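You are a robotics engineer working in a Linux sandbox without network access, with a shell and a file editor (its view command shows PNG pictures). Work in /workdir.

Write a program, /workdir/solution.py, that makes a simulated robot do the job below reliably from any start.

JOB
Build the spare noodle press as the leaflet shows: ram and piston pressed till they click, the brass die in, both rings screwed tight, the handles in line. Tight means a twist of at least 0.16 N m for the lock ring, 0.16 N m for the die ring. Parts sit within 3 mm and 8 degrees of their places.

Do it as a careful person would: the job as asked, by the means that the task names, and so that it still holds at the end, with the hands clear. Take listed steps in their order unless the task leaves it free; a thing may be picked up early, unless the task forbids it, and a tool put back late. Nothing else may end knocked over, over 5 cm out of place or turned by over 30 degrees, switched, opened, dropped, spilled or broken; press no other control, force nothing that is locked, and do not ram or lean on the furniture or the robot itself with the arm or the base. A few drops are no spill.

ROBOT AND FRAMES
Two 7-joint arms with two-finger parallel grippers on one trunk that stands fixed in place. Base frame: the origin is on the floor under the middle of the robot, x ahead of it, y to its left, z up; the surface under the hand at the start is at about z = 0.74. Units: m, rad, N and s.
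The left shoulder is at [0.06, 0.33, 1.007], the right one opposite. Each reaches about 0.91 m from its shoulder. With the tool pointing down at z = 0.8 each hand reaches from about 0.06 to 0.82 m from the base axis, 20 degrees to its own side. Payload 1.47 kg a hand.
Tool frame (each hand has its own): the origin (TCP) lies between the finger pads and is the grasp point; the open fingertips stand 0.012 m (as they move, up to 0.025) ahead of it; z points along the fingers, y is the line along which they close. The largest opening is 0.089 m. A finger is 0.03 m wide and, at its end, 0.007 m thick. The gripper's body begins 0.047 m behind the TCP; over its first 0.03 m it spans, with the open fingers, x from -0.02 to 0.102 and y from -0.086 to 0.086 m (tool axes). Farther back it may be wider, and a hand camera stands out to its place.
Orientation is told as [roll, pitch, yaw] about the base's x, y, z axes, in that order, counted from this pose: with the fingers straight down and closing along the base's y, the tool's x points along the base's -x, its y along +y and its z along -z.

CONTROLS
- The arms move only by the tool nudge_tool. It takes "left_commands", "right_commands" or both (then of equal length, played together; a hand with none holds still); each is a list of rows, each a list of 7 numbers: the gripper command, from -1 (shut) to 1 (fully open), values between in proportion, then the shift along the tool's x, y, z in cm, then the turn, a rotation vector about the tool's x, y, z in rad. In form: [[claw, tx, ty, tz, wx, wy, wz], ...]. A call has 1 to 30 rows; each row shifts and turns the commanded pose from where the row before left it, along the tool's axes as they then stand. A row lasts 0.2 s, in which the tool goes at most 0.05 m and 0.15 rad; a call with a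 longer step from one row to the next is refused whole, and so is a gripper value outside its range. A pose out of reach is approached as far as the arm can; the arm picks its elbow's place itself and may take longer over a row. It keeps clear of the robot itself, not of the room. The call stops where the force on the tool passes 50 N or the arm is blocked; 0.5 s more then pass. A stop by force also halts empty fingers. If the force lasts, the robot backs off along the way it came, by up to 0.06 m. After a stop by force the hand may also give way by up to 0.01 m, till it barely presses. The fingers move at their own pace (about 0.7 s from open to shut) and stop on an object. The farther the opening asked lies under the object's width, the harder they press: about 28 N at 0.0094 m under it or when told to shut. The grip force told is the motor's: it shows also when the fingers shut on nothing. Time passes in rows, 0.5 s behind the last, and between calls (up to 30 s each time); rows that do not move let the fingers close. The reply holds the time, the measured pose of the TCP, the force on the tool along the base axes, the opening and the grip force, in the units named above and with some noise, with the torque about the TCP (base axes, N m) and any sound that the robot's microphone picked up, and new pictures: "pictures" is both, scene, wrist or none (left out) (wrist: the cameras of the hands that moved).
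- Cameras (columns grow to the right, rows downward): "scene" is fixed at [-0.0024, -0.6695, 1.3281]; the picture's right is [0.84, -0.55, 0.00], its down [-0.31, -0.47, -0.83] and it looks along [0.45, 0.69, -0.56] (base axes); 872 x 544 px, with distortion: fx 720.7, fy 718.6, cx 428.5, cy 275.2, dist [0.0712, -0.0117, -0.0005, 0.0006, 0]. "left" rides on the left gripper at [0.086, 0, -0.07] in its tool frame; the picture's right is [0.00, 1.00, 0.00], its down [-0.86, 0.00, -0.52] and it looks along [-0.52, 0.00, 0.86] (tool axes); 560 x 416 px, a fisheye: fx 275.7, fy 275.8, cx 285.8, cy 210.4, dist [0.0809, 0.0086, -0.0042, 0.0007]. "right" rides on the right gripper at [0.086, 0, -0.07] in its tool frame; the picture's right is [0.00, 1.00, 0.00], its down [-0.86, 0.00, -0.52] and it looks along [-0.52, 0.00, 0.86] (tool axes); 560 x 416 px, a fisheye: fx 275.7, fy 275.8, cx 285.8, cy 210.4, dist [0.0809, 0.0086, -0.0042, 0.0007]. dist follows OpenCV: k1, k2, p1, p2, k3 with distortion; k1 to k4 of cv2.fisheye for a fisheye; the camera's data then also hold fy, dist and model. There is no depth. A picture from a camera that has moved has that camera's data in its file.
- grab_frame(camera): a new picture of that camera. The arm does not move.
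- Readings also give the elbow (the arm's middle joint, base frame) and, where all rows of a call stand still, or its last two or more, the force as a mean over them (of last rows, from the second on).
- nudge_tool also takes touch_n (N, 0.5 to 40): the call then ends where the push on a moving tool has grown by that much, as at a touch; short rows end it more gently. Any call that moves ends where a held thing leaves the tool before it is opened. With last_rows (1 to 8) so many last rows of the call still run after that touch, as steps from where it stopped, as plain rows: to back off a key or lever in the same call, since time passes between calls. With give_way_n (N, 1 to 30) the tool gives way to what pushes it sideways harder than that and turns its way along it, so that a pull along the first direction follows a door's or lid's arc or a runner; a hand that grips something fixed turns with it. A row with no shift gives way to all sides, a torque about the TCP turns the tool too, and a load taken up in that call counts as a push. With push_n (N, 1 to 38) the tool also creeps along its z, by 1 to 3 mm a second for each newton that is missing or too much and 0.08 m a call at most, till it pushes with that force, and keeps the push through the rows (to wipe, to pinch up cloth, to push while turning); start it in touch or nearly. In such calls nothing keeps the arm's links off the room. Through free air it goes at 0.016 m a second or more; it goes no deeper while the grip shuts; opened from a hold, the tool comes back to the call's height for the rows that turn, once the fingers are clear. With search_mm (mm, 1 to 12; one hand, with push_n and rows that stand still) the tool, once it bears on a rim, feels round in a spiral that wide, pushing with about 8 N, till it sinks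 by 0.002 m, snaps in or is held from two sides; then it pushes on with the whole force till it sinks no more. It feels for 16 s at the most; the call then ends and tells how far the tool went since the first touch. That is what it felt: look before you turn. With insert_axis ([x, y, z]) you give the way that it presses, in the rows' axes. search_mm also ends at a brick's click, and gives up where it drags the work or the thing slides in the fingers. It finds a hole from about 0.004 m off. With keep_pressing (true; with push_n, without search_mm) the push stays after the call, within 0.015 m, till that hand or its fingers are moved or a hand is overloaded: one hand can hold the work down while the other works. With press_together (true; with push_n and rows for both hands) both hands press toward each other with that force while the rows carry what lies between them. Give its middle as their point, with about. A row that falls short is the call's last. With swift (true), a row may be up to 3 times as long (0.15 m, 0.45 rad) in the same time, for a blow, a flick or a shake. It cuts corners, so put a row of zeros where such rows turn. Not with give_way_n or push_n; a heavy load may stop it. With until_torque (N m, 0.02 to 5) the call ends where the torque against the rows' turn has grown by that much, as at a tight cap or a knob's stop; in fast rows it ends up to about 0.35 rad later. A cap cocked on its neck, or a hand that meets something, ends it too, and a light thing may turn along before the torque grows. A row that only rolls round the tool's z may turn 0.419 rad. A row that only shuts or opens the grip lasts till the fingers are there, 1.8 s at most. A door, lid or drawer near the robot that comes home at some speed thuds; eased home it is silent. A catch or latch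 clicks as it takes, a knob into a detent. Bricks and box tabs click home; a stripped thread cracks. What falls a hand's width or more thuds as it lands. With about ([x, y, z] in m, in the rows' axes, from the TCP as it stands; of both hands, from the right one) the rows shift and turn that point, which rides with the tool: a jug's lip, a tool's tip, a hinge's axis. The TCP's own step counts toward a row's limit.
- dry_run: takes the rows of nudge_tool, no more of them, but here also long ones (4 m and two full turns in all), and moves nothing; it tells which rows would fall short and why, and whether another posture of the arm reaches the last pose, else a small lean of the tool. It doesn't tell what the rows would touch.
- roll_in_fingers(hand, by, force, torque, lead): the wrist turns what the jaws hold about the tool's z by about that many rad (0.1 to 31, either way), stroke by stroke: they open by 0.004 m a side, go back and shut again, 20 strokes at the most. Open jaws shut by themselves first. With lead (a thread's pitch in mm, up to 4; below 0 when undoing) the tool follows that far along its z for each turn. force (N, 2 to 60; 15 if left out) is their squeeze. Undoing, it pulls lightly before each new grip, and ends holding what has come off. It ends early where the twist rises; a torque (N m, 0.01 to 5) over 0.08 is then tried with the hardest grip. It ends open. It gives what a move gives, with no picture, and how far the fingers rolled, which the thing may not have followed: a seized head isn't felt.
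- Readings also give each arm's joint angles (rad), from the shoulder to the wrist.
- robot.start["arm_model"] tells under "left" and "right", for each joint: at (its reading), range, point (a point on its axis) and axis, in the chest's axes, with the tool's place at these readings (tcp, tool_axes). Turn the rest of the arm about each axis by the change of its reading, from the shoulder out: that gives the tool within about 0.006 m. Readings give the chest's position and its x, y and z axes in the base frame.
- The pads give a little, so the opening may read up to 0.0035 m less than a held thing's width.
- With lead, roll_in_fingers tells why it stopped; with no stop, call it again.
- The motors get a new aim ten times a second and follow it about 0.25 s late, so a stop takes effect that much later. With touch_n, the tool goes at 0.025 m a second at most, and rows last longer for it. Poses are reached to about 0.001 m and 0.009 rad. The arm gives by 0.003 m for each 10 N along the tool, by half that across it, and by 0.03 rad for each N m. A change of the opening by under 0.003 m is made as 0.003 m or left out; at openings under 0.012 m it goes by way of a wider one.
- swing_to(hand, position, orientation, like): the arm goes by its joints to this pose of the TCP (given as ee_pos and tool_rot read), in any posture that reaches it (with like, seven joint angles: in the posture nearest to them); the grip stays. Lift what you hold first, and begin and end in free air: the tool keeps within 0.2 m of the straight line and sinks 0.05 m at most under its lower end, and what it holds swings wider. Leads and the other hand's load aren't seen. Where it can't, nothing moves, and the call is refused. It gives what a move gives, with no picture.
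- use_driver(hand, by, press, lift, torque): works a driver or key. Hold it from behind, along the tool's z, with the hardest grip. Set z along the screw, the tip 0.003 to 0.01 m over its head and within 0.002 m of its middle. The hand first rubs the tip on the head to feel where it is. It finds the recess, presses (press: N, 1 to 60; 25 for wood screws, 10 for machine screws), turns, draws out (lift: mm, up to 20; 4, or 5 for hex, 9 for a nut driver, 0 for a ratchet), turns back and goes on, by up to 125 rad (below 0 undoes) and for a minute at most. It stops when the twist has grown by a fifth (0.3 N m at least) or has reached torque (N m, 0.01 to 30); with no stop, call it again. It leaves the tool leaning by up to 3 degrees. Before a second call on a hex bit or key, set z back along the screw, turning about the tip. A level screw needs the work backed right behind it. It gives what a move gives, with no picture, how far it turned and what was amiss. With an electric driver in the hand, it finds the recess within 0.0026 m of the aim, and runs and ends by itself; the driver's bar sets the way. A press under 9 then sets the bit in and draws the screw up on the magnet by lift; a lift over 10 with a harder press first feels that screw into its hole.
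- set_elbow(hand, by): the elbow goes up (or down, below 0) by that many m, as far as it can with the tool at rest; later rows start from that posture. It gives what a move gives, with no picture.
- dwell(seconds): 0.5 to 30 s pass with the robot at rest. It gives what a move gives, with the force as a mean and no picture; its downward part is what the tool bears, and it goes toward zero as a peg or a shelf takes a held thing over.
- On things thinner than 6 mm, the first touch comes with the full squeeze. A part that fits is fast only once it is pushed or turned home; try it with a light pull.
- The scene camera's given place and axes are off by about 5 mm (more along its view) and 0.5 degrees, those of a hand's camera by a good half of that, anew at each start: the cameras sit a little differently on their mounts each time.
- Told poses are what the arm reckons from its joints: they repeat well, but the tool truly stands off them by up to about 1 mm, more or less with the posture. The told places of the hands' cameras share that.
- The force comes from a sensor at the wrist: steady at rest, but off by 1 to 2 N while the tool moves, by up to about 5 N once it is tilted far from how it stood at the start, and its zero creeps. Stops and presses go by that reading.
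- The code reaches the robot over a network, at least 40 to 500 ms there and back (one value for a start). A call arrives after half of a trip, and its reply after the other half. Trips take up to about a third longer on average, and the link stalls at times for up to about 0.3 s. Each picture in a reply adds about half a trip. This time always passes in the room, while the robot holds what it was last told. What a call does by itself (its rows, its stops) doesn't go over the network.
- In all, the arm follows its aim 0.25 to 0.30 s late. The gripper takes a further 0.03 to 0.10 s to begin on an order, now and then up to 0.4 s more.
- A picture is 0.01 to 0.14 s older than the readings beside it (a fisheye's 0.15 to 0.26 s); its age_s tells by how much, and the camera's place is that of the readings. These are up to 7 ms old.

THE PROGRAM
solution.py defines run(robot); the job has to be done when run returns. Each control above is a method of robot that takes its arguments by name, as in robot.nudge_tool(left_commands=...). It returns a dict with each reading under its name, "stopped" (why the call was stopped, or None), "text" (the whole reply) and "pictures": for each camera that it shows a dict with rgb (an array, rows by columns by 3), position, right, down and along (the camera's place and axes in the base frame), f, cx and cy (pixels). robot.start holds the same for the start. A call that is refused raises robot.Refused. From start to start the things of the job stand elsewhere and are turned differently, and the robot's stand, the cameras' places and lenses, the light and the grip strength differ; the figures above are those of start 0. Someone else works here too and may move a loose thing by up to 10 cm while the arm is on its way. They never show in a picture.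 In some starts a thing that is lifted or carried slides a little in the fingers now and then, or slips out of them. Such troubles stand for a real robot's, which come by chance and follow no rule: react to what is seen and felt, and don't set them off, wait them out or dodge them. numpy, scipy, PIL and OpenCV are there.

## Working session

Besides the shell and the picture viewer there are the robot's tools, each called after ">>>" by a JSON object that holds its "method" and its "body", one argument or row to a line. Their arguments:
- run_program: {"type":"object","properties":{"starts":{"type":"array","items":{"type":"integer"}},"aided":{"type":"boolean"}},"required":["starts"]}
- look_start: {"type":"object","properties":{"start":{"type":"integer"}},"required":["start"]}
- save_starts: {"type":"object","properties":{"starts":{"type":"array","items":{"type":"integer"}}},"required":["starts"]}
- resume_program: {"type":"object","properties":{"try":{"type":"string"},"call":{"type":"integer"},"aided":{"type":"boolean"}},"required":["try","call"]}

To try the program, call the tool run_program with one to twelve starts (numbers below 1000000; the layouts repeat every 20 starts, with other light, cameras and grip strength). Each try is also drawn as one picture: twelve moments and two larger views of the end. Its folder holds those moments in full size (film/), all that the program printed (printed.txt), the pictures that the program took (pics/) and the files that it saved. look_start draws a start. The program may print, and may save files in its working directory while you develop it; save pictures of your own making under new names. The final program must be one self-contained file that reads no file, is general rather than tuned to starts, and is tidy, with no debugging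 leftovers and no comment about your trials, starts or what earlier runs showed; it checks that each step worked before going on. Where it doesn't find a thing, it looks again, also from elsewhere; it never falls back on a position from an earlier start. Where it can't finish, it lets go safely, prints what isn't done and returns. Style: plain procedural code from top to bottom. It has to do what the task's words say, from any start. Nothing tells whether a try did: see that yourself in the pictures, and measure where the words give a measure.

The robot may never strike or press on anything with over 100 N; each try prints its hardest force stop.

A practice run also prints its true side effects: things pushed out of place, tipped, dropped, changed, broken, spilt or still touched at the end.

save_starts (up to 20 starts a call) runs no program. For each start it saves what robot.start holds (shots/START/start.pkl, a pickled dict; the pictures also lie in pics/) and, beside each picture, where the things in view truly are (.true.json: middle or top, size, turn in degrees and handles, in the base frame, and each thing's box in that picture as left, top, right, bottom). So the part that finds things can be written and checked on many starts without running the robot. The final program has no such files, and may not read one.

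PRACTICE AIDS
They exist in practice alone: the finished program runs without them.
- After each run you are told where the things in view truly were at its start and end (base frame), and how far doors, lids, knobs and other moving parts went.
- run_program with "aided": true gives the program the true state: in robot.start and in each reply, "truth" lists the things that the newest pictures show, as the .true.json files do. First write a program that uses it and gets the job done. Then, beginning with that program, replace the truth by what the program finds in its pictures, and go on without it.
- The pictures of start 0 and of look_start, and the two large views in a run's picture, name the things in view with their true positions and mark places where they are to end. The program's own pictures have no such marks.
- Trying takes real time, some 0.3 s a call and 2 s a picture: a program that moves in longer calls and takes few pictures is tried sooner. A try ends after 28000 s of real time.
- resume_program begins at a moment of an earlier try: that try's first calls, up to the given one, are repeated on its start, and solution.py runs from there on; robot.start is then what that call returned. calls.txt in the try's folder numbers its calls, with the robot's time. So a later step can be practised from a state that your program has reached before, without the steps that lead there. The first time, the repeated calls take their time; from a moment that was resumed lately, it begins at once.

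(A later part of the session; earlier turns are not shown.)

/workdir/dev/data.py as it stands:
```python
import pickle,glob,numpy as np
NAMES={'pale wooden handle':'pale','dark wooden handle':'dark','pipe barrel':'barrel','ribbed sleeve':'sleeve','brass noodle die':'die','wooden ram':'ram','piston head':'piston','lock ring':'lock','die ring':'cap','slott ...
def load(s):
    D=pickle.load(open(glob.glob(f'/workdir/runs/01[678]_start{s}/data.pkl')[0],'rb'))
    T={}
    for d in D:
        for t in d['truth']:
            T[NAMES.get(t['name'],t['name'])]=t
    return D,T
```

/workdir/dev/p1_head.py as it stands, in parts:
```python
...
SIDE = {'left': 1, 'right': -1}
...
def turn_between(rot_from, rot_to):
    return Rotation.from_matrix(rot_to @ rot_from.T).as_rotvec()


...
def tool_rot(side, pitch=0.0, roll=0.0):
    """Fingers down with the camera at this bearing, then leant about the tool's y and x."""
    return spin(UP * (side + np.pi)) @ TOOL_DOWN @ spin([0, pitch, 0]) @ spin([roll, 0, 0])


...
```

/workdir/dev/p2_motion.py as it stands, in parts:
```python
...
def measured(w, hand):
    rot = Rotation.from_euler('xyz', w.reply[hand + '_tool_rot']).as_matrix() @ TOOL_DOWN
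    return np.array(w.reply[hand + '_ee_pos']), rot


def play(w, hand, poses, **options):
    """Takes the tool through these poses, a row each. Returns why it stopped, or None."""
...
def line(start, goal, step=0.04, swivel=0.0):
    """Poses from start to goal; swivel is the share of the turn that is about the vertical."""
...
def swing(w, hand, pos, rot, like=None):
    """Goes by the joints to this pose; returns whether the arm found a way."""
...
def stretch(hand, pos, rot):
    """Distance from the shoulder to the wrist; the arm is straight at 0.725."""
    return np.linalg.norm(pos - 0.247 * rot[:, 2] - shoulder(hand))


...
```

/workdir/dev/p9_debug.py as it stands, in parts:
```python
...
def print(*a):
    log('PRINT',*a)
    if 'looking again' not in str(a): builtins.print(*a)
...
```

```bash
cd /workdir/runs; grep -v "^look\|  find" 023_start63/log.txt | cut -c1-230 | sed -n 1,50p; echo ======; grep -v "  find" 023_start64/log.txt | grep -v "tour" | cut -c1-230 | head -70
```

```text
calibrated [-0.714  3.825 -0.628 -1.887 -1.858  3.092] 3736 0.2520345618624298 [-0.228 -0.192  4.104]
calibrated [-0.974  1.968  6.069 -1.127 -3.143 -4.949] 3584 0.32306397796039166 [-0.221 -0.19   4.171]
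site faults 0.1717
new site 9 0.04248423085434542 [ 0.44 -0.14  0.74] 1.8325957145940461
plan pale right merit -0.036 room -0.001 stretch 0.641 twist -0.12 lean 0.35 open 0.077
  track pale edges 0.52 moved [-0.581 -0.393  0.   ] err (array([-0.4,  0.2, -0. ]), 0)
  track pale edges 0.54 moved [ 0.101 -0.216  0.   ] err (array([-0.4, -0. , -0. ]), 0)
  track pale edges 0.58 moved [ 0.041 -0.523  0.   ] err (array([-0.3,  0.9, -0. ]), 0)
   gripped t 120.5 r [0.598, -0.1888, 0.7685] F [0.2, 0.1, -0.3] T [0.0, 0.02, 0.02] gap 0.0659 27.3 q7 -0.061  
   set down t 130.2 r [0.438, -0.1337, 0.7684] F [0.1, 1.0, 0.5] T [-0.1, -0.03, 0.02] gap 0.0659 28.0 q7 -0.871 stopped in row 12 (right hand): the force on the tool changed by as mu 
  track pale edges 0.52 moved [0.106 0.327 0.   ] err (array([ 0.3, -0.2,  0. ]), 0)
  ends [0.77, 0.53]
  track ram edges 0.61 moved [ 0.007 -0.009  0.   ] err (array([ 0. , -0.2,  0. ]), 90)
plan ram left merit 0.000 room 0.006 stretch 0.604 twist -1.44 lean 0.54 open 0.050
  track ram edges 0.55 moved [ 0.717 -0.112  0.   ] err (array([0.1, 0.3, 0. ]), 90)
  track ram edges 0.54 moved [-1.114  1.674  0.   ] err (array([-1.1, -0.6,  0. ]), 90)
  track ram edges 0.36 moved [0.054 0.469 0.   ] err (array([-1.7,  2.3,  1.5]), 90)
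PRINT the ram is not where it was; looking again
TROUBLE the ram is not where it was 160.0 ([0.69, -0.008, 0.754], 90)
  ends [0.72, 0.54]
  track ram edges 0.59 moved [-0.    -0.006  0.   ] err (array([ 0.1, -0.2,  0. ]), 90)
plan ram left merit -0.001 room 0.006 stretch 0.603 twist -1.47 lean 0.54 open 0.050
  track ram edges 0.56 moved [-0.304  0.092  0.   ] err (array([ 0.2, -0.2,  0. ]), 90)
  track ram edges 0.55 moved [-0.407  1.609  0.   ] err (array([-1.1, -1. ,  0. ]), 90)
  track ram edges 0.46 moved [ 0.296 -1.256  0.   ] err (array([-0.4, -2.5,  2.2]), 90)
   gripped t 237.5 l [0.6697, -0.0301, 0.782] F [0.6, 0.1, 2.4] T [-0.02, -0.08, 0.0] gap 0.0256 28.1 q7 -0.869  
  presented [0.257, 0.136, -0.117, 2.499, 1.761, 1.628, 0.412]
  offered edges 0.45 [ 0.23   0.228 -0.439] err (array([-0.6, -0.4, -0.6]), 5)
   taken t 260.1 r [0.4183, -0.0081, 1.0715] F [-0.4, 0.6, 0.3] T [-0.01, -0.03, 0.0] gap 0.0293 28.4 q7 -2.41  
  taken edges 0.44 (array([-0.002,  0.006,  0.101]), array([[-0.496, -0.868,  0.015],        [-0.867,  0.495, -0.056],        [ 0.041, -0.041, -0.998]])) err (array([ 0.6, -1. ,  0.4]), 5)
  load ram edges 0.45 [-1.1    0.454  0.816] [-0.007 -0.024  0.   ] err (array([ 0. , -1. ,  0.2]), 2)
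  SLID ram err (array([ 0.1, -1. , -0.7]), 2)
  track pale edges 0.57 moved [-0.461  0.286  0.   ] err (array([0.8, 0.1, 0. ]), 0)
  over ram (array([0.7, 0.7]), 1)
   lower ram foot 0.0066 t 279.1 r [0.441, -0.1401, 0.849] F [0.2, 0.3, 0.0] T [0.01, -0.04, -0.01] gap 0.0283 27.9 q7 -1.958 stopped in row 7 (right hand): the force on the tool changed by as muc 
   lower ram foot 0.0064 t 280.4 r [0.4409, -0.14, 0.8488] F [0.8, 0.1, 0.6] T [-0.01, -0.11, -0.02] gap 0.0283 28.0 q7 -1.957 stopped in row 2 (right hand): the force on the tool changed by as muc 
   press foot 0.0048 t 282.8 r [0.442, -0.1391, 0.8472] F [-4.0, -3.0, 19.8] T [0.07, 0.02, 0.03] gap 0.0279 27.5 q7 -1.962  heard: snap
  track pale edges 0.51 moved [-1.279 -0.997  0.   ] err (array([ 0.2, -0.4,  0. ]), 0)
  track ram edges 0.39 moved [-0.155  0.615  0.   ] err (array([ 0.8, -0.8,  0. ]), 0)
  seated ram 0.6
plan piston left merit 0.030 room 0.027 stretch 0.678 twist 0.95 lean 0.00 open 0.052
PRINT the left arm fell short; looking again
TROUBLE the left arm fell short 300.1 ([0.731, 0.221, 0.748], 0)
PRINT the left arm fell short; looking again
TROUBLE the left arm fell short 309.9 ([0.731, 0.221, 0.748], 0)
plan piston left merit 0.030 room 0.034 stretch 0.678 twist 1.47 lean 0.00 open 0.052
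PRINT the left arm fell short; looking again
TROUBLE the left arm fell short 370.0 ([0.731, 0.221, 0.748], 0)
plan piston left merit 0.030 room 0.028 stretch 0.678 twist 0.95 lean 0.00 open 0.052
PRINT the left arm fell short; looking again
======
calibrated [-1.665  3.613 -1.276 -1.038 -5.182  1.969] 3556 0.22080447013343718 [-0.126 -0.256  4.196]
calibrated [-1.924  3.654 -0.163  6.37  -6.388  1.87 ] 3732 0.27679290417814695 [-0.148 -0.253  4.312]
site faults 0.0224
new site 63 -0.0009082879926927451 [ 0.52 -0.04  0.74] 2.6179938779914944
plan pale right merit 0.033 room 0.021 stretch 0.483 twist 1.11 lean 0.00 open 0.088
look 18 pick_up pale right t 100.0 cpu 13
  track pale edges 0.63 moved [-0.001 -0.02   0.   ] err (array([ 0.3, -0.3,  0. ]), 0)
look 19 pick_up pale right t 104.8 cpu 13
  track pale edges 0.53 moved [0.332 0.055 0.   ] err (array([ 0.3, -0.7,  0. ]), 0)
look 20 pick_up pale right t 107.7 cpu 13
  track pale edges 0.56 moved [ 0.532 -0.006  0.   ] err (array([ 0.3, -0.4,  0. ]), 0)
   gripped t 107.7 r [0.4879, -0.1079, 0.7646] F [-0.4, 0.1, -0.3] T [0.01, -0.05, -0.01] gap 0.066 28.1 q7 -1.299  
   set down t 117.6 r [0.5203, -0.0393, 0.7647] F [0.3, 0.0, -0.3] T [-0.04, -0.06, 0.0] gap 0.066 28.0 q7 0.724 stopped in row 12 (right hand): the force on the tool changed by as mu 
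look 21 choose_site  right t 121.2 cpu 14
  track pale edges 0.65 moved [0.078 0.555 0.   ] err (array([-1.1,  0. ,  0. ]), 0)
look 22 tell_ends_apart ram left t 136.1 cpu 14
  ends [0.77, 0.5]
  track ram edges 0.58 moved [0.002 0.004 0.   ] err (array([-0.3, -0.3,  0. ]), 90)
plan ram left merit 0.006 room 0.011 stretch 0.439 twist 0.20 lean 0.60 open 0.050
look 23 pick_up ram left t 141.2 cpu 14
  track ram edges 0.57 moved [-0.593 -0.508  0.   ] err (array([-0.1,  0.2,  0. ]), 90)
look 24 pick_up ram left t 146.2 cpu 14
  track ram edges 0.55 moved [-0.205 -0.993  0.   ] err (array([-0.1, -0.7,  0. ]), 90)
look 25 pick_up ram left t 148.5 cpu 14
  track ram edges 0.45 moved [-1.283 -4.507  0.   ] err (array([-0.2, -0.8, -1.2]), 90)
   gripped t 148.5 l [0.5101, 0.139, 0.7815] F [0.6, 0.5, 2.1] T [0.02, 0.08, 0.01] gap 0.0271 27.7 q7 1.326  
TROUBLE stop 152.9 left [0.443 0.183 0.914] 0.0 stopped in row 10 (left hand): the held thing left the tool; the commanded pose is now the []
PRINT the left hand was stopped on its way; looking again
TROUBLE the left hand was stopped on its way 152.9 ([0.481, 0.208, 0.754], 91)
look 34 tell_ends_apart ram left t 208.7 cpu 22
  ends [0.79, 0.5]
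  track ram edges 0.60 moved [ 0.005 -0.002  0.   ] err (array([-0.2,  0.9, -0. ]), 90)
plan ram left merit 0.013 room 0.023 stretch 0.521 twist -0.93 lean 0.73 open 0.050
look 35 pick_up ram left t 213.8 cpu 22
  track ram edges 0.49 moved [ 0.067 -0.773  0.   ] err (array([ 1.5,  0.5, -0. ]), 90)
look 36 pick_up ram left t 218.8 cpu 22
  track ram edges 0.49 moved [-1.779  1.266  0.   ] err (array([-0.4, -0.3, -0. ]), 90)
look 37 pick_up ram left t 221.2 cpu 22
  track ram edges 0.39 moved [-0.605  2.88   0.   ] err (array([-3.9,  3.9,  3.4]), 90)
   gripped t 221.2 l [0.5082, 0.1769, 0.7837] F [1.1, 0.7, 3.0] T [0.03, 0.1, 0.14] gap 0.0269 27.9 q7 -0.056  
TROUBLE stop 222.5 left [0.507 0.177 0.814] 0.0 stopped in row 3 (left hand): the held thing left the tool; the commanded pose is now the  []
PRINT the ram was lost as it was lifted; looking again
TROUBLE the ram was lost as it was lifted 222.5 ([0.528, 0.232, 0.754], 90)
look 46 tell_ends_apart ram left t 283.2 cpu 29
  ends [0.69, 0.47]
  track ram edges 0.50 moved [ 0.004 -0.003  0.   ] err (array([ 0.1, -0.8,  0. ]), 90)
plan ram left merit 0.006 room 0.009 stretch 0.334 twist -0.70 lean 0.60 open 0.050
look 47 pick_up ram left t 288.2 cpu 30
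  track ram edges 0.55 moved [0.267 0.122 0.   ] err (array([1. , 0.8, 0. ]), 90)
look 48 pick_up ram left t 295.0 cpu 30
  track ram edges 0.51 moved [-0.26  -0.334  0.   ] err (array([1.1, 0.2, 0. ]), 90)
look 49 pick_up ram left t 297.4 cpu 30
  track ram edges 0.44 moved [-4.939 -0.467  0.   ] err (array([-2.1,  1.1, -1. ]), 90)
   gripped t 297.4 l [0.5185, 0.2144, 0.7821] F [-0.1, -0.3, 2.0] T [0.06, -0.13, 0.04] gap 0.0269 28.3 q7 1.592  
TROUBLE swing refused left [0.42 0.02 1.  ] it found no way there; nothing moved
PRINT the left arm could not reach across; looking again
TROUBLE the left arm could not reach across 303.1 ([0.42, 0.221, 0.994], 70)
   set down t 315.2 l [0.5704, 0.0746, 0.7849] F [-0.6, 0.0, 0.2] T [0.01, -0.13, 0.01] gap 0.0265 28.1 q7 1.381 stopped in row 12 (left hand): the force on the tool changed by as muc 
PRINT the left arm fell short; looking again
TROUBLE the left arm fell short 322.7 ([0.568, 0.088, 0.754], 90)
PRINT the left arm fell short; looking again
TROUBLE the left arm fell short 353.6 ([0.568, 0.088, 0.754], 90)
PRINT the left arm fell short; looking again
TROUBLE the left arm fell short 361.1 ([0.568, 0.088, 0.754], 90)
PRINT too many mishaps with the ram
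end 361.1 cpu 30
```

```bash
cd /workdir/runs; grep -h -B3 "TROUBLE" 023_start67/log.txt 023_start69/log.txt 023_start71/log.txt | cut -c1-250; grep -h "plan ram\|presented\|swing refused" 023_start*/log.txt | cut -c1-150
```

```text
look 25 pick_up ram left t 139.6 cpu 16
  track ram edges 0.53 moved [ 0.144 -0.123  0.   ] err (array([-1.1,  0.5, -0. ]), 90)
   gripped t 139.6 l [0.6557, 0.2669, 0.7678] F [0.1, -0.2, 0.3] T [0.02, 0.01, -0.01] gap 0.0281 28.2 q7 0.798  
TROUBLE stop 142.9 left [0.57  0.243 0.813] 0.0 stopped in row 7 (left hand): the held thing left the tool; the commanded pose is now the  []
PRINT the left hand was stopped on its way; looking again
TROUBLE the left hand was stopped on its way 142.9 ([0.584, 0.246, 0.754], 90)
--
look 77 pick_up die right t 571.5 cpu 27
  track die edges 0.71 moved [0.186 0.18  0.   ] err (array([ 0.5, -0.3, -0.5]), 0)
   gripped t 571.5 r [0.4802, -0.4186, 0.7684] F [-0.2, 0.5, 0.0] T [-0.09, -0.01, 0.01] gap 0.0374 27.8 q7 -1.957  
TROUBLE stop 575.1 right [ 0.448 -0.287  0.813] 0.0 stopped in row 4 (right hand): the held thing left the tool; the commanded pose is now the []
PRINT the right hand was stopped on its way; looking again
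TROUBLE the right hand was stopped on its way 575.1 ([0.462, -0.342, 0.747], 0)
--
look 88 pick_up die right t 631.3 cpu 29
  track die edges 0.69 moved [-0.006 -0.005  0.   ] err (array([ 0.1,  0.5, -0.5]), 0)
   gripped t 631.3 r [0.4615, -0.3417, 0.7679] F [0.3, 0.5, 0.0] T [-0.08, 0.03, 0.0] gap 0.0374 27.7 q7 -1.948  
TROUBLE stop 634.8 right [ 0.43  -0.204  0.814] 0.0 stopped in row 5 (right hand): the held thing left the tool; the commanded pose is now the []
PRINT the right hand was stopped on its way; looking again
TROUBLE the right hand was stopped on its way 634.8 ([0.437, -0.284, 0.747], 0)
--
look 25 pick_up ram left t 137.9 cpu 15
  track ram edges 0.32 moved [-1.233 -1.614  0.   ] err (array([-0.2,  0.8, -1.4]), 90)
PRINT the ram is not where it was; looking again
TROUBLE the ram is not where it was 137.9 ([0.445, -0.006, 0.754], 90)
--
look 37 pick_up ram left t 212.9 cpu 24
  track ram edges 0.42 moved [5.765 3.106 0.   ] err (array([ 0.1, -0. , -1.4]), 90)
   gripped t 212.9 l [0.4641, -0.0048, 0.781] F [0.0, -0.4, 1.0] T [0.09, -0.01, 0.0] gap 0.0284 26.8 q7 -1.08  
TROUBLE swing refused left [0.42 0.02 1.  ] it found no way there; nothing moved
PRINT the left arm could not reach across; looking again
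TROUBLE the left arm could not reach across 217.0 ([0.419, 0.22, 0.995], 71)
TROUBLE stop 223.0 left [0.419 0.167 0.878] 0.0 stopped in row 7 (left hand): the held thing left the tool; the commanded pose is now the  ['heard: thud']
PRINT the left hand was stopped on its way; looking again
TROUBLE the left hand was stopped on its way 223.0 ([0.41, 0.178, 0.754], 90)
--
look 73 pick_up sleeve right t 449.8 cpu 34
  track sleeve edges 0.67 moved [-0.41   0.142  0.   ] err (array([ 0.5, -0.7,  0. ]), 0)
PRINT the fingers met something near the sleeve; looking again
TROUBLE the fingers met something near the sleeve 453.6 ([0.494, -0.384, 0.759], 0)
--
look 24 pick_up ram left t 145.6 cpu 13
  track ram edges 0.14 moved [-2.265 -3.103  0.   ] err (array([-43.6, -67.7,   0. ]), 90)
PRINT the ram is not where it was; looking again
TROUBLE the ram is not where it was 145.6 ([0.657, 0.204, 0.754], 90)
plan ram left merit 0.000 room 0.006 stretch 0.604 twist -1.44 lean 0.54 open 0.050
plan ram left merit -0.001 room 0.006 stretch 0.603 twist -1.47 lean 0.54 open 0.050
  presented [0.257, 0.136, -0.117, 2.499, 1.761, 1.628, 0.412]
plan ram left merit 0.006 room 0.011 stretch 0.439 twist 0.20 lean 0.60 open 0.050
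plan ram left merit 0.013 room 0.023 stretch 0.521 twist -0.93 lean 0.73 open 0.050
plan ram left merit 0.006 room 0.009 stretch 0.334 twist -0.70 lean 0.60 open 0.050
TROUBLE swing refused left [0.42 0.02 1.  ] it found no way there; nothing moved
plan ram right merit 0.021 room 0.013 stretch 0.587 twist 2.15 lean 0.00 open 0.050
  presented [0.311, 0.045, -0.096, 2.492, 1.751, 1.45, 0.593]
plan ram left merit -0.001 room 0.004 stretch 0.590 twist 1.67 lean 0.50 open 0.050
  presented [-0.01, 0.04, 0.188, 2.503, 1.719, 1.466, 0.59]
plan ram left merit 0.035 room 0.033 stretch 0.600 twist 0.86 lean 0.00 open 0.050
plan ram left merit 0.036 room 0.029 stretch 0.551 twist 0.38 lean 0.00 open 0.050
  presented [-0.042, 0.045, 0.257, 2.489, 1.742, 1.438, 0.597]
plan ram right merit 0.036 room 0.044 stretch 0.530 twist 1.68 lean 0.00 open 0.050
  presented [0.211, 0.051, 0.005, 2.487, 1.749, 1.447, 0.593]
plan ram left merit 0.011 room 0.017 stretch 0.479 twist -0.25 lean 0.60 open 0.050
plan ram left merit 0.012 room 0.018 stretch 0.485 twist -0.29 lean 0.60 open 0.050
TROUBLE swing refused left [0.42 0.02 1.  ] it found no way there; nothing moved
plan ram left merit 0.026 room 0.027 stretch 0.271 twist -0.95 lean 0.49 open 0.050
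  presented [0.052, -0.161, 0.22, 2.461, 1.515, 1.173, 0.883]
plan ram left merit 0.001 room 0.005 stretch 0.497 twist 1.64 lean 0.54 open 0.050
TROUBLE swing refused left [0.42 0.02 1.  ] it found no way there; nothing moved
plan ram left merit 0.036 room 0.025 stretch 0.553 twist -1.28 lean 0.00 open 0.050
TROUBLE swing refused left [0.42 0.02 1.  ] it found no way there; nothing moved
plan ram left merit 0.036 room 0.026 stretch 0.552 twist -1.32 lean 0.00 open 0.050
TROUBLE swing refused left [0.42 0.02 1.  ] it found no way there; nothing moved
plan ram left merit 0.036 room 0.025 stretch 0.552 twist -1.32 lean 0.00 open 0.050
TROUBLE swing refused left [0.42 0.02 1.  ] it found no way there; nothing moved
plan ram left merit 0.036 room 0.026 stretch 0.553 twist -1.32 lean 0.00 open 0.050
TROUBLE swing refused left [0.42 0.02 1.  ] it found no way there; nothing moved
plan ram left merit 0.036 room 0.026 stretch 0.553 twist -1.31 lean 0.00 open 0.050
TROUBLE swing refused left [0.42 0.02 1.  ] it found no way there; nothing moved
plan ram left merit 0.034 room 0.024 stretch 0.571 twist -0.20 lean 0.00 open 0.050
plan ram left merit -0.002 room 0.004 stretch 0.648 twist 0.01 lean 0.50 open 0.050
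  presented [0.297, 0.035, -0.12, 2.499, 1.716, 1.473, 0.599]
plan ram left merit 0.010 room 0.021 stretch 0.667 twist 0.74 lean 0.60 open 0.050
  presented [-0.009, -0.131, 0.234, 2.475, 1.55, 1.264, 0.925]
```

```bash
cd /workdir/runs; python -c "
import cv2,numpy as np
ims=[cv2.imread('023_start%d/map0.png'%s) for s in (63,64,66,69,71,72)]
cv2.imwrite('/tmp/m.png',np.vstack([np.hstack(ims[:3]),np.hstack(ims[3:])]))"; grep -n "" 023_start63/calls.txt | sed -n 108,126p | cut -c1-260
```

```text
108:108 237.5 s nudge_tool
109:109 239.1 s nudge_tool
110:110 242.4 s nudge_tool
111:111 246.7 s swing_to
112:112 248.0 s nudge_tool
113:113 249.4 s nudge_tool
114:114 252.9 s nudge_tool
115:115 254.0 s swing_to
116:116 255.1 s nudge_tool
117:117 258.7 s nudge_tool
118:118 260.1 s nudge_tool
119:119 261.4 s nudge_tool
120:120 263.1 s nudge_tool
121:121 266.2 s swing_to
122:122 267.3 s nudge_tool
123:123 269.7 s nudge_tool
124:124 273.0 s nudge_tool
125:125 274.1 s nudge_tool
126:126 275.6 s nudge_tool
```

View /tmp/m.png

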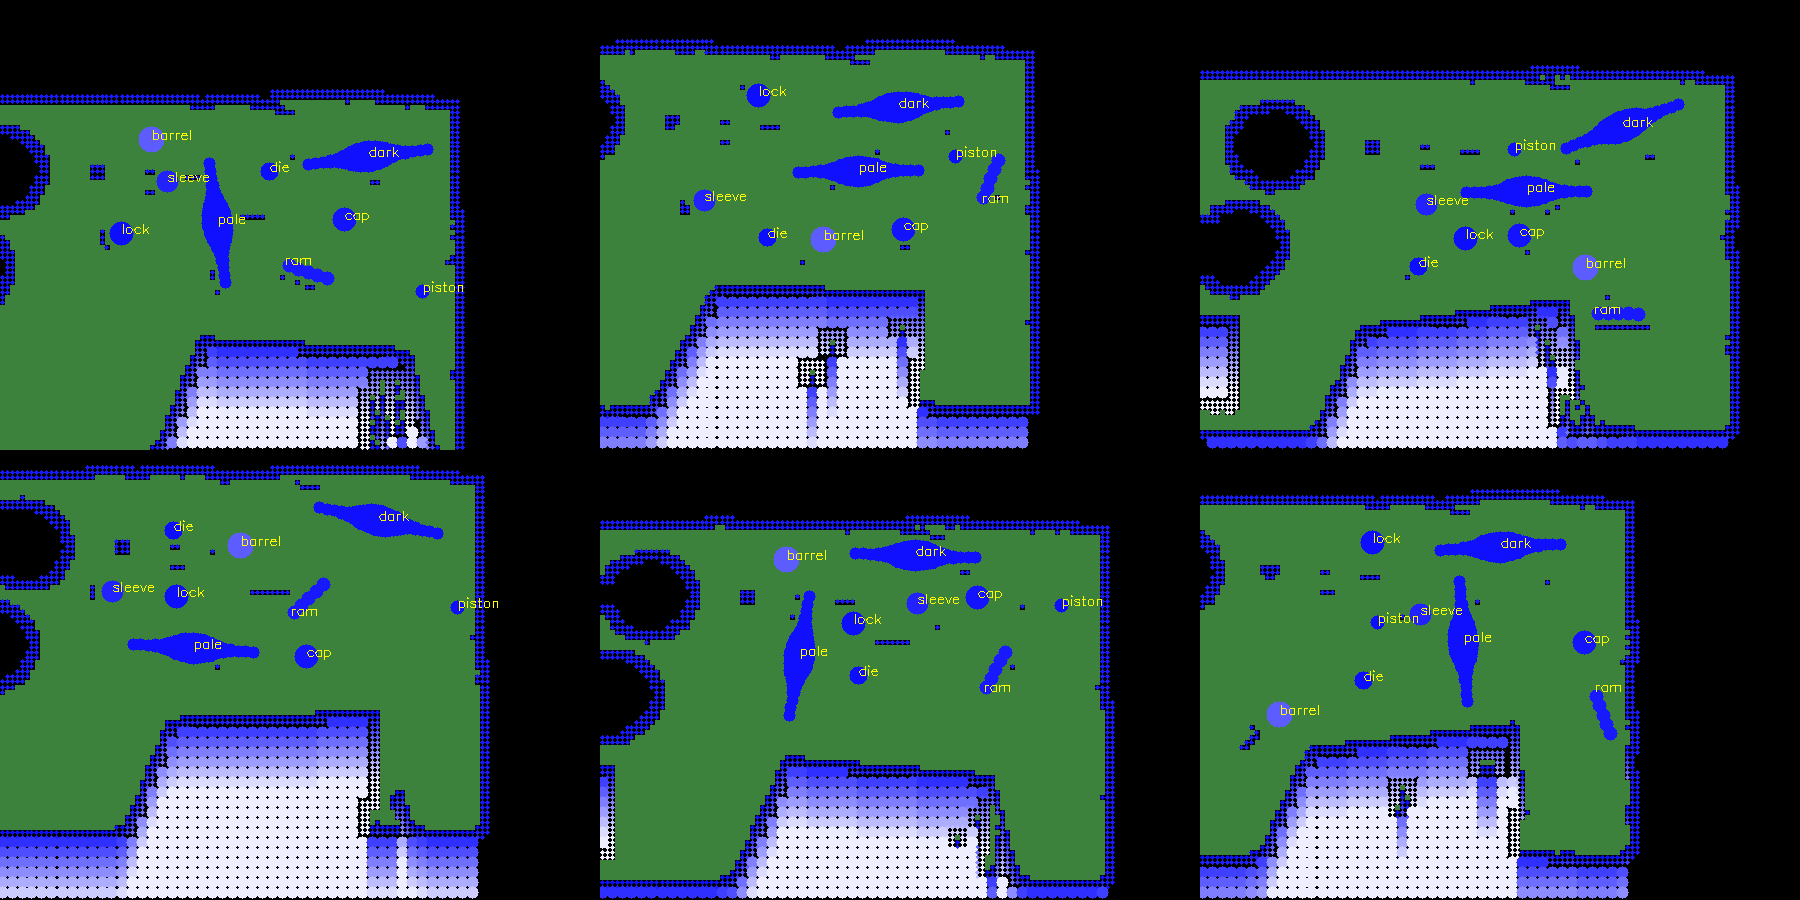

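```bash
cd /workdir; python -c "
import pickle,numpy as np
s=pickle.load(open('shots/0/start.pkl','rb'))
for h in ('left','right'):
    m=s['arm_model'][h]; print(h,{k:v for k,v in m.items() if k!='joints'} if 'joints' in m else m)
    for j in m.get('joints',[]): print(j)
"; grep -n "" runs/023_start70/calls.txt | sed -n 50,66p; grep -n "" runs/023_start63/calls.txt | sed -n 134,146p;  grep -n "" runs/023_start65/calls.txt | awk '$2>505 && $2<530'; cat dev/off.py | head -60
```

```text
left {'at': [1.62979, -0.46618, -1.19974, 2.07136, -0.45309, 1.28037, -2.53369], 'range': [[-3.05433, 3.05433], [-2.02458, 2.05949], [-3.05433, 3.05433], [-0.05236, 3.15905], [-3.05433, 3.05433], [-1.65806, 3.10669], [-3.05433, 3.05433]], 'point': [[0.06, 0.33, 0.0], [0.06, 0.33, 0.0], [0.0678, 0.4615, 0.2617], [0.1156, 0.4416, 0.2703], [0.4207, 0.2706, 0.2392], [0.4207, 0.2706, 0.2392], [0.4832, 0.2272, 0.1423]], 'axis': [[0.0, 0.0, -1.0], [0.9983, -0.059, 0.0], [-0.0265, -0.4487, -0.8933], [0.4111, 0.8096, -0.4189], [-0.7867, 0.5473, 0.2858], [0.5713, 0.8208, 0.0007], [-0.0009, -0.0002, 1.0]], 'slides': [False, False, False, False, False, False, False], 'tcp': [0.4833, 0.2272, -0.0075], 'tool_axes': [[-1.0, 0.0001, -0.0009], [0.0001, 1.0, 0.0002], [0.0009, 0.0002, -1.0]]}
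right {'at': [1.14267, -0.2042, -0.62902, 2.11918, -0.12881, 1.19101, -2.56982], 'range': [[-3.05433, 3.05433], [-2.02458, 2.05949], [-3.05433, 3.05433], [-0.05236, 3.15905], [-3.05433, 3.05433], [-1.65806, 3.10669], [-3.05433, 3.05433]], 'point': [[0.06, -0.33, 0.0], [0.06, -0.33, 0.0], [0.0353, -0.384, 0.2869], [0.0807, -0.3591, 0.2955], [0.3776, -0.1799, 0.24], [0.3776, -0.1799, 0.24], [0.4415, -0.1388, 0.143]], 'axis': [[0.0, 0.0, 1.0], [-0.9098, 0.4152, 0.0], [-0.0842, -0.1845, 0.9792], [-0.4965, 0.8598, 0.1193], [0.7812, 0.5025, -0.3705], [-0.541, 0.841, 0.0], [0.0002, 0.0001, -1.0]], 'slides': [False, False, False, False, False, False, False], 'tcp': [0.4416, -0.1388, -0.0068], 'tool_axes': [[-1.0, 0.0002, -0.0002], [0.0002, 1.0, 0.0001], [0.0002, 0.0001, -1.0]]}
50:50 106.2 s nudge_tool
51:51 107.0 s nudge_tool
52:52 111.3 s nudge_tool
53:53 112.2 s nudge_tool
54:54 113.5 s nudge_tool
55:55 116.2 s nudge_tool
56:56 117.0 s nudge_tool
57:57 118.5 s nudge_tool
58:58 119.4 s nudge_tool
59:59 120.8 s nudge_tool
60:60 127.3 s nudge_tool
61:61 128.4 s nudge_tool
62:62 129.5 s nudge_tool
63:63 130.6 s nudge_tool
64:64 131.8 s nudge_tool
65:65 132.8 s swing_to
66:66 135.3 s nudge_tool
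134:134 289.3 s nudge_tool
135:135 291.0 s nudge_tool
136:136 294.2 s nudge_tool
137:137 295.3 s swing_to
138:138 300.1 s nudge_tool
139:139 301.2 s nudge_tool
140:140 302.5 s nudge_tool
141:141 304.0 s nudge_tool
142:142 305.0 s nudge_tool
143:143 309.9 s nudge_tool
144:144 311.0 s nudge_tool
145:145 312.3 s nudge_tool
146:146 313.3 s nudge_tool
244:244 505.1 s nudge_tool
245:245 505.9 s nudge_tool
246:246 507.3 s nudge_tool
247:247 511.1 s nudge_tool
248:248 511.9 s swing_to
249:249 516.8 s nudge_tool
250:250 517.6 s nudge_tool
251:251 518.6 s nudge_tool
252:252 520.3 s nudge_tool
253:253 521.1 s nudge_tool
254:254 525.7 s nudge_tool
255:255 526.5 s nudge_tool
256:256 527.5 s nudge_tool
257:257 528.3 s nudge_tool
258:258 529.4 s nudge_tool
import pickle,glob,os,time
for f in ('p1_head','p2_motion','p3_camera','p4_fit','p5_find'):
    if os.path.exists(f'/workdir/dev/{f}.py'): exec(compile(open(f'/workdir/dev/{f}.py').read(),f,'exec'))
from data import NAMES
np.set_printoptions(precision=2,suppress=True,linewidth=200)
def tpose(n,t):
    c=np.array(t['centre']); R=spin(UP*np.radians(t['yaw']))
    if 60<t['tilt']<120: R=R@spin([np.pi/2,0,0])
    if t['tilt']>=120: R=R@spin([np.pi,0,0])
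    return c-R[:,2]*PARTS[n]['height']/2,R
def mid(n,p): return p[0]+p[1][:,2]*PARTS[n]['height']/2
def cam_of(d):
    p=d['pic']; A=np.array([p['right'],p['down'],p['along']]).T
    return SimpleNamespace(lens={k:v for k,v in p.items() if k!='rgb'},offset=d['R'].T@(p['position']-d['pos']),axes=Rotation.from_matrix(d['R'].T@A).as_matrix(),tint=np.zeros(3,np.float32))
def view_of(C,d): return make_view(C[d['hand']],(d['pos'],d['R']),d['gap'],d['pic']['rgb'])
def loadrun(r):
    D=pickle.load(open(glob.glob(f'/workdir/runs/{r}/data.pkl')[0],'rb'))
    for d in D:
        if isinstance(d.get('truth'),list): d['truth']={NAMES.get(t['name'],t['name']):t for t in d['truth']}
    return D
def cams(r,D):
    fn='/tmp/cal_'+r.replace('*','x').replace('?','x')+'.pkl'
    if os.path.exists(fn): return pickle.load(open(fn,'rb'))
    C={}
    for h in SIDE:
        L=[d for d in D if d['hand']==h]; C[h]=cam_of(L[0])
        if len(D)==24: L=L[:8]
        else:
            L=[d for d in L if d['pos'][2]>0.84 and d['tag'].split()[0] in('survey','find','after')][:12]
            L.sort(key=lambda d:-apart(d['pos'],[.45,0]))
        o=C[h].offset; ok=calibrate(C[h],[view_of(C,d) for d in L]); print(r,h,ok,len(L),1000*(C[h].offset-o),C[h].tint)
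    pickle.dump(C,open(fn,'wb')); return C
def overlay(d,v,items,z=3,size=140,others={}):
    im=(255*(d['pic']['rgb'][:,:,::-1]/255.)**0.7).astype(np.uint8).copy(); im[v.clear==0]//=2
    c=project(v,mid(*items[0][:2])[None])[0]; x0,y0=c-size/2
    M=np.array([[z,0,-z*x0],[0,z,-z*y0]]); im=cv2.warpAffine(im,M,(int(size*z),)*2,flags=cv2.INTER_CUBIC)
    for n,p,col in items:
        P,_=visible_edges(v,n,p,others)
        if len(P):
            for u in project(v,P): cv2.circle(im,tuple(((u-[x0,y0])*z).round().astype(int).tolist()),1,col,-1)
    cv2.putText(im,d['tag'],(4,14),0,.5,(0,255,255),1)
    return im
def mont(ims,cols,fn='/tmp/m.png'):
    ims=list(ims)
    while len(ims)%cols: ims.append(ims[0]*0)
    cv2.imwrite(fn,np.vstack([np.hstack(ims[k:k+cols]) for k in range(0,len(ims),cols)]))
```

```bash
cd /workdir/dev; cat > probe.sh <<'E'
cd /workdir/dev; cat p1_head.py p2_motion.py p3_camera.py p4_fit.py p5_find.py p6_survey.py p7_pick.py p8_build.py p9_debug.py $1 > ../solution.py
E
cat > pr1.py <<'E'

def run(robot):
    P=builtins.print
    w = SimpleNamespace(robot=robot, reply=robot.start, aim={}, claw={}, cameras={}, parts={}, built={}, load=None, scenery=np.zeros((0, 4)), room=None, blocked=[])
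    for hand in SIDE: w.aim[hand], w.claw[hand] = measured(w, hand), -1.0 if w.reply[hand+'_finger_gap']<0.04 else 1.0
    for h in SIDE: P(h,w.aim[h][0],w.reply[h+'_joint angles'],w.reply[h+'_elbow'])
    hand='left'; s=1
    rot = np.array([[0, s, 0], [0, 0, -s], [-1, 0, 0]], float)
    poses=line(w.aim[hand],(np.array([.42,.02,1.0]),rot))
    pos,r=w.aim[hand]; rows=[]
    for p,q in poses:
        rows.append([-1.0,*map(float,100*r.T@(p-pos)),*map(float,r.T@turn_between(r,q))]); pos,r=p,q
    P(robot.dry_run(left_commands=rows)['text'][:600])
    play(w,hand,poses)
    P(measured(w,hand)[0],w.reply[hand+'_joint angles'],w.reply['text'][-200:])
E
sh probe.sh pr1.py
```

```text
(no output)
```

>>> {"method": "resume_program", "body": {
  "try": "023_start70",
  "call": 60
}}

```text
start 70: the program ran to its end; ended at 133 s after 2 calls; force stops 0; side effects: np ram is still touched; picture: runs/024_start70/film.png
truly, at the start (base frame, m): pale wooden handle middle [0.447, 0.015, 0.749], turned -100.0 degrees; pipe barrel middle [0.293, -0.135, 0.792], turned 146.0 degrees; dark wooden handle middle [0.317, 0.208, 0.749], turned 92.0 degrees; ribbed sleeve middle [0.324, -0.054, 0.759], turned -67.0 degrees; brass noodle die middle [0.399, -0.17, 0.747], turned -139.0 degrees; wooden ram middle [0.674, 0.354, 0.754], turned 17.0 degrees; piston head middle [0.545, 0.17, 0.748], turned -124.0 degrees; lock ring middle [0.468, -0.249, 0.748], turned -39.0 degrees; die ring middle [0.487, 0.284, 0.751], turned -79.0 degrees; leaflet middle [0.674, -0.092, 0.873], turned -100.0 degrees; slotted ribbon die middle [0.34, -0.27, 0.747], turned -60.0 degrees
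truly, at the end (base frame, m): pale wooden handle middle [0.447, 0.015, 0.749], turned -100.0 degrees; pipe barrel middle [0.293, -0.135, 0.792], turned 146.0 degrees; dark wooden handle middle [0.317, 0.208, 0.749], turned 92.0 degrees; ribbed sleeve middle [0.324, -0.054, 0.759], turned -67.0 degrees; brass noodle die middle [0.399, -0.17, 0.747], turned -139.0 degrees; wooden ram middle [0.419, -0.006, 1.022], turned 60.0 degrees; piston head middle [0.545, 0.17, 0.748], turned -124.0 degrees; lock ring middle [0.468, -0.249, 0.748], turned -39.0 degrees; die ring middle [0.487, 0.284, 0.751], turned -79.0 degrees; pink mesh rack middle [0.335, -0.465, 0.75], turned -90.0 degrees; leaflet middle [0.674, -0.092, 0.873], turned -100.0 degrees; bamboo spacer middle [0.28, -0.65, 0.757], turned -90.0 degrees; slotted ribbon die middle [0.34, -0.27, 0.747], turned -60.0 degrees; pink mesh rack middle [0.535, -0.535, 0.75], turned -70.0 degrees; tower foot middle [0.43, -0.75, 0.796], turned -90.0 degrees
left [0.42 0.2  1.02] [-1.606, 0.628, 2.201, 2.183, -0.501, 1.389, -0.775] [0.0971, 0.4791, 1.262]
right [ 0.319 -0.46   1.02 ] [-0.328, -0.663, -0.106, 2.464, -0.065, 1.337, -2.093] [-0.074, -0.2911, 1.2699]
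every row is in reach
[0.419 0.02  1.   ] [-1.096, 0.131, 1.316, 2.491, 1.677, 1.344, 0.592] ow: [-0.074, -0.2911, 1.2699]
left joints allow a turn about the tool's z of: [3.491, -2.443]
chest position: [-0.0001, -0.0002, 1.0071]
chest axes: [[1.0, 0.0, 0.0], [0.0, 1.0, 0.0], [0.0, 0.0, 1.0]]
```

```bash
cd /workdir/dev; cat > pr1.py <<'E'

def run(robot):
    P=builtins.print
    w = SimpleNamespace(robot=robot, reply=robot.start, aim={}, claw={}, cameras={}, parts={}, built={}, load=None, scenery=np.zeros((0, 4)), room=None, blocked=[])
    for hand in SIDE: w.aim[hand], w.claw[hand] = measured(w, hand), -1.0 if w.reply[hand+'_finger_gap']<0.04 else 1.0
    for h in SIDE: P(h,w.aim[h][0],w.reply[h+'_tool_rot'],w.reply[h+'_joint angles'],w.reply[h+'_elbow'],stretch(h,*w.aim[h]))
    P(w.reply['text'][:900])
E
sh probe.sh pr1.py; grep -n "" ../runs/023_start64/calls.txt | awk '$2>314'| head -8
```

```text
156:156 315.2 s nudge_tool
157:157 316.3 s nudge_tool
158:158 317.6 s nudge_tool
159:159 319.2 s nudge_tool
160:160 322.7 s nudge_tool
161:161 323.6 s nudge_tool
162:162 324.8 s nudge_tool
163:163 325.7 s nudge_tool
```

>>> {"method": "resume_program", "body": {
  "try": "023_start63",
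  "call": 138
}}

```text
start 63: the program ran to its end; ended at 300 s after 0 calls; force stops 0; side effects: none; picture: runs/025_start63/film.png
truly, at the start (base frame, m): pale wooden handle middle [0.592, -0.19, 0.749], turned 8.0 degrees; pipe barrel middle [0.426, -0.321, 0.792], turned 21.0 degrees; dark wooden handle middle [0.459, 0.111, 0.749], turned -83.0 degrees; ribbed sleeve middle [0.509, -0.29, 0.759], turned -75.0 degrees; brass noodle die middle [0.489, -0.085, 0.747], turned -158.0 degrees; wooden ram middle [0.69, -0.008, 0.754], turned 161.0 degrees; piston head middle [0.731, 0.221, 0.748], turned -61.0 degrees; lock ring middle [0.613, -0.382, 0.748], turned 114.0 degrees; die ring middle [0.585, 0.065, 0.751], turned -8.0 degrees; slotted ribbon die middle [0.49, -0.42, 0.747], turned -60.0 degrees
truly, at the end (base frame, m): pale wooden handle middle [0.438, -0.141, 0.749], turned 105.0 degrees; pipe barrel middle [0.426, -0.321, 0.792], turned 21.0 degrees; dark wooden handle middle [0.459, 0.111, 0.749], turned -83.0 degrees; ribbed sleeve middle [0.509, -0.29, 0.759], turned -75.0 degrees; brass noodle die middle [0.489, -0.085, 0.747], turned -158.0 degrees; wooden ram middle [0.438, -0.141, 0.796], turned 88.0 degrees; piston head middle [0.731, 0.221, 0.748], turned -61.0 degrees; lock ring middle [0.613, -0.382, 0.748], turned 114.0 degrees; die ring middle [0.585, 0.065, 0.751], turned -8.0 degrees; slotted ribbon die middle [0.49, -0.42, 0.747], turned -60.0 degrees; pink mesh rack middle [0.485, -0.615, 0.75], turned -90.0 degrees; leaflet middle [0.923, -0.023, 0.873], turned -93.0 degrees; light switch rocker middle [1.034, 0.05, 1.243], turned to 7.0 degrees (shut -7.0, open 7.0); bamboo spacer middle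 [0.43, -0.8, 0.757], turned -90.0 degrees
truly, parts that move: light switch rocker turns from -7 (shut) to 7 (open) degrees: 7 at the start, 7 to 7 on the way, 7 at the end
left [0.722 0.224 1.02 ] [0.002, -0.002, -2.389] [0.173, 1.012, -0.079, 0.346, 0.07, 1.784, 0.897] [0.333, 0.2869, 1.118] 0.7190631306763978
right [ 0.32 -0.46  1.02] [-0.002, -0.002, -1.443] [0.346, -0.82, -0.581, 2.438, -0.419, 1.447, -1.719] [-0.104, -0.419, 1.2391] 0.3899002739318481
time: 300.1
left_ee_pos: [0.7222, 0.2236, 1.0195]
left_tool_rot: [0.002, -0.002, -2.389]
left_contact_force: [0.4, 0.3, 0.0]
left_torque: [-0.05, 0.05, -0.01]
left_finger_gap: 0.0521
left_grasp_force: 0.2
left_joint angles: [0.173, 1.012, -0.079, 0.346, 0.07, 1.784, 0.897]
left_elbow: [0.333, 0.2869, 1.118]
left hand out of reach, approached as far as the arm can: row 18 (row 18: the arm is stretched; short by 0.007 m and 0.035 rad)
right_ee_pos: [0.3199, -0.46, 1.0198]
right_tool_rot: [-0.002, -0.002, -1.443]
right_contact_force: [0.0, 0.0, 0.1]
right_torque: [-0.01, 0.01, -0.01]
right_finger_gap: 0.0883
right_grasp_force: 0.0
right_joint angles: [0.346, -0.82, -0.581, 2.438, -0.419, 1.447, -1.719]
right_elbow: [-0.104, -0.419, 1.2391]
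left joints allow a turn about the tool's z of: [4.014, -2.094]
chest position: [-0.0001, 0.0, 1.0069]
chest axes: [[1.0, 0.0, 0.0], [0.0, 1.0, 0.0], [0.
```

>>> {"method": "resume_program", "body": {
  "try": "023_start64",
  "call": 160
}}

```text
start 64: the program ran to its end; ended at 323 s after 0 calls; force stops 0; side effects: none; picture: runs/026_start64/film.png
truly, at the start (base frame, m): pale wooden handle middle [0.488, -0.108, 0.749], turned 91.0 degrees; pipe barrel middle [0.626, -0.178, 0.792], turned 156.0 degrees; dark wooden handle middle [0.36, -0.027, 0.749], turned -84.0 degrees; ribbed sleeve middle [0.547, -0.416, 0.759], turned 169.0 degrees; brass noodle die middle [0.622, -0.289, 0.747], turned 166.0 degrees; wooden ram middle [0.504, 0.158, 0.754], turned -111.0 degrees; piston head middle [0.459, 0.086, 0.748], turned -129.0 degrees; lock ring middle [0.337, -0.308, 0.748], turned -16.0 degrees; die ring middle [0.606, -0.016, 0.751], turned 72.0 degrees; slotted ribbon die middle [0.39, -0.47, 0.747], turned -60.0 degrees
truly, at the end (base frame, m): pale wooden handle middle [0.521, -0.04, 0.749], turned -30.0 degrees; pipe barrel middle [0.626, -0.178, 0.792], turned 156.0 degrees; dark wooden handle middle [0.36, -0.027, 0.749], turned -84.0 degrees; ribbed sleeve middle [0.547, -0.416, 0.759], turned 169.0 degrees; brass noodle die middle [0.622, -0.289, 0.747], turned 166.0 degrees; wooden ram middle [0.569, 0.088, 0.754], turned -4.0 degrees; piston head middle [0.459, 0.086, 0.748], turned -129.0 degrees; lock ring middle [0.337, -0.308, 0.748], turned -16.0 degrees; die ring middle [0.606, -0.016, 0.751], turned 72.0 degrees; slotted ribbon die middle [0.39, -0.47, 0.747], turned -60.0 degrees; pink mesh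 rack middle [0.385, -0.665, 0.75], turned -90.0 degrees
left [0.32  0.461 0.946] [-0.007, 0.007, 1.44] [-1.761, -0.194, 1.148, 2.185, -2.925, -1.045, 0.71] [0.1141, 0.3049, 1.299] 0.34495604107972294
right [ 0.32 -0.46  1.02] [-0.002, 0.0, -1.436] [1.148, -1.436, -0.787, 2.346, -0.876, 1.99, -1.143] [-0.0231, -0.6061, 1.0829] 0.39057107673175784
time: 323.2
left_ee_pos: [0.3198, 0.4613, 0.9458]
left_tool_rot: [-0.007, 0.007, 1.44]
left_contact_force: [0.2, -0.2, 0.0]
left_torque: [0.04, 0.03, -0.02]
left_finger_gap: 0.0888
left_grasp_force: 0.1
left_joint angles: [-1.761, -0.194, 1.148, 2.185, -2.925, -1.045, 0.71]
left_elbow: [0.1141, 0.3049, 1.299]
right_ee_pos: [0.3203, -0.4598, 1.0202]
right_tool_rot: [-0.002, 0.0, -1.436]
right_contact_force: [0.0, 0.2, -0.2]
right_torque: [0.0, -0.01, 0.01]
right_finger_gap: 0.0888
right_grasp_force: 0.0
right_joint angles: [1.148, -1.436, -0.787, 2.346, -0.876, 1.99, -1.143]
right_elbow: [-0.0231, -0.6061, 1.0829]
left joints allow a turn about the tool's z of: [3.84, -3.316]
chest position: [0.0001, 0.0002, 1.0071]
chest axes: [[1.0, 0.0001, 0.0], [-0.0001, 1.0, 0.0], [0.0, 0.0, 1.0]]
```

```bash
cd /workdir/dev; cat > pr1.py <<'E'

def run(robot):
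    P=builtins.print
    w = SimpleNamespace(robot=robot, reply=robot.start, aim={}, claw={}, cameras={}, parts={}, built={}, load=None, scenery=np.zeros((0, 4)), room=None, blocked=[])
    for hand in SIDE: w.aim[hand], w.claw[hand] = measured(w, hand), -1.0 if w.reply[hand+'_finger_gap']<0.04 else 1.0
    def st(h,ok): P(h,ok,w.reply['time'],measured(w,h)[0],w.reply[h+'_joint angles'],w.reply[h+'_elbow'])
    for h in ('right','left'):
        s=SIDE[h]
        ok=swing(w,h,[0.32,0.46*s,1.02],tool_rot(-1.7*s),like=[-0.46,-0.66,0,2.46,0,1.33,-2.15]); st(h,ok)
        if not ok:
            ok=swing(w,h,[0.5,0.3*s,1.1],tool_rot(-1.0*s),like=[0,0,0,2,0,1.33,-1]); st(h,ok)
        if not ok:
            # straighten the wrist
            for pitch in (0.5,1.0):
                ok=swing(w,h,[0.55,0.35*s,1.05],tool_rot(0,pitch),like=[0,0,0,2,0,0.5,0]); st(h,ok)
                ok=swing(w,h,[0.55,0.35*s,1.05],tool_rot(0,-pitch),like=[0,0,0,2,0,0.5,0]); st(h,ok)
E
sh probe.sh pr1.py
```

```text
(no output)
```

>>> {"method": "resume_program", "body": {
  "try": "023_start64",
  "call": 160
}}

```text
start 64: the program ran to its end; ended at 332 s after 2 calls; force stops 0; side effects: none; picture: runs/027_start64/film.png
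truly, at the start (base frame, m): pale wooden handle middle [0.488, -0.108, 0.749], turned 91.0 degrees; pipe barrel middle [0.626, -0.178, 0.792], turned 156.0 degrees; dark wooden handle middle [0.36, -0.027, 0.749], turned -84.0 degrees; ribbed sleeve middle [0.547, -0.416, 0.759], turned 169.0 degrees; brass noodle die middle [0.622, -0.289, 0.747], turned 166.0 degrees; wooden ram middle [0.504, 0.158, 0.754], turned -111.0 degrees; piston head middle [0.459, 0.086, 0.748], turned -129.0 degrees; lock ring middle [0.337, -0.308, 0.748], turned -16.0 degrees; die ring middle [0.606, -0.016, 0.751], turned 72.0 degrees; slotted ribbon die middle [0.39, -0.47, 0.747], turned -60.0 degrees
truly, at the end (base frame, m): pale wooden handle middle [0.521, -0.04, 0.749], turned -30.0 degrees; pipe barrel middle [0.626, -0.178, 0.792], turned 156.0 degrees; dark wooden handle middle [0.36, -0.027, 0.749], turned -84.0 degrees; ribbed sleeve middle [0.547, -0.416, 0.759], turned 169.0 degrees; brass noodle die middle [0.622, -0.289, 0.747], turned 166.0 degrees; wooden ram middle [0.569, 0.088, 0.754], turned -4.0 degrees; piston head middle [0.459, 0.086, 0.748], turned -129.0 degrees; lock ring middle [0.337, -0.308, 0.748], turned -16.0 degrees; die ring middle [0.606, -0.016, 0.751], turned 72.0 degrees; slotted ribbon die middle [0.39, -0.47, 0.747], turned -60.0 degrees; pink mesh rack middle [0.385, -0.665, 0.75], turned -90.0 degrees
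right True 326.0 [ 0.32  -0.459  1.02 ] [-0.45, -0.653, -0.007, 2.461, -0.007, 1.337, -2.152] [-0.0629, -0.2709, 1.2719]
left True 331.7 [0.32 0.46 1.02] [-0.438, -0.653, -0.021, 2.459, -0.01, 1.337, -2.155] [-0.064, 0.2729, 1.272]
```

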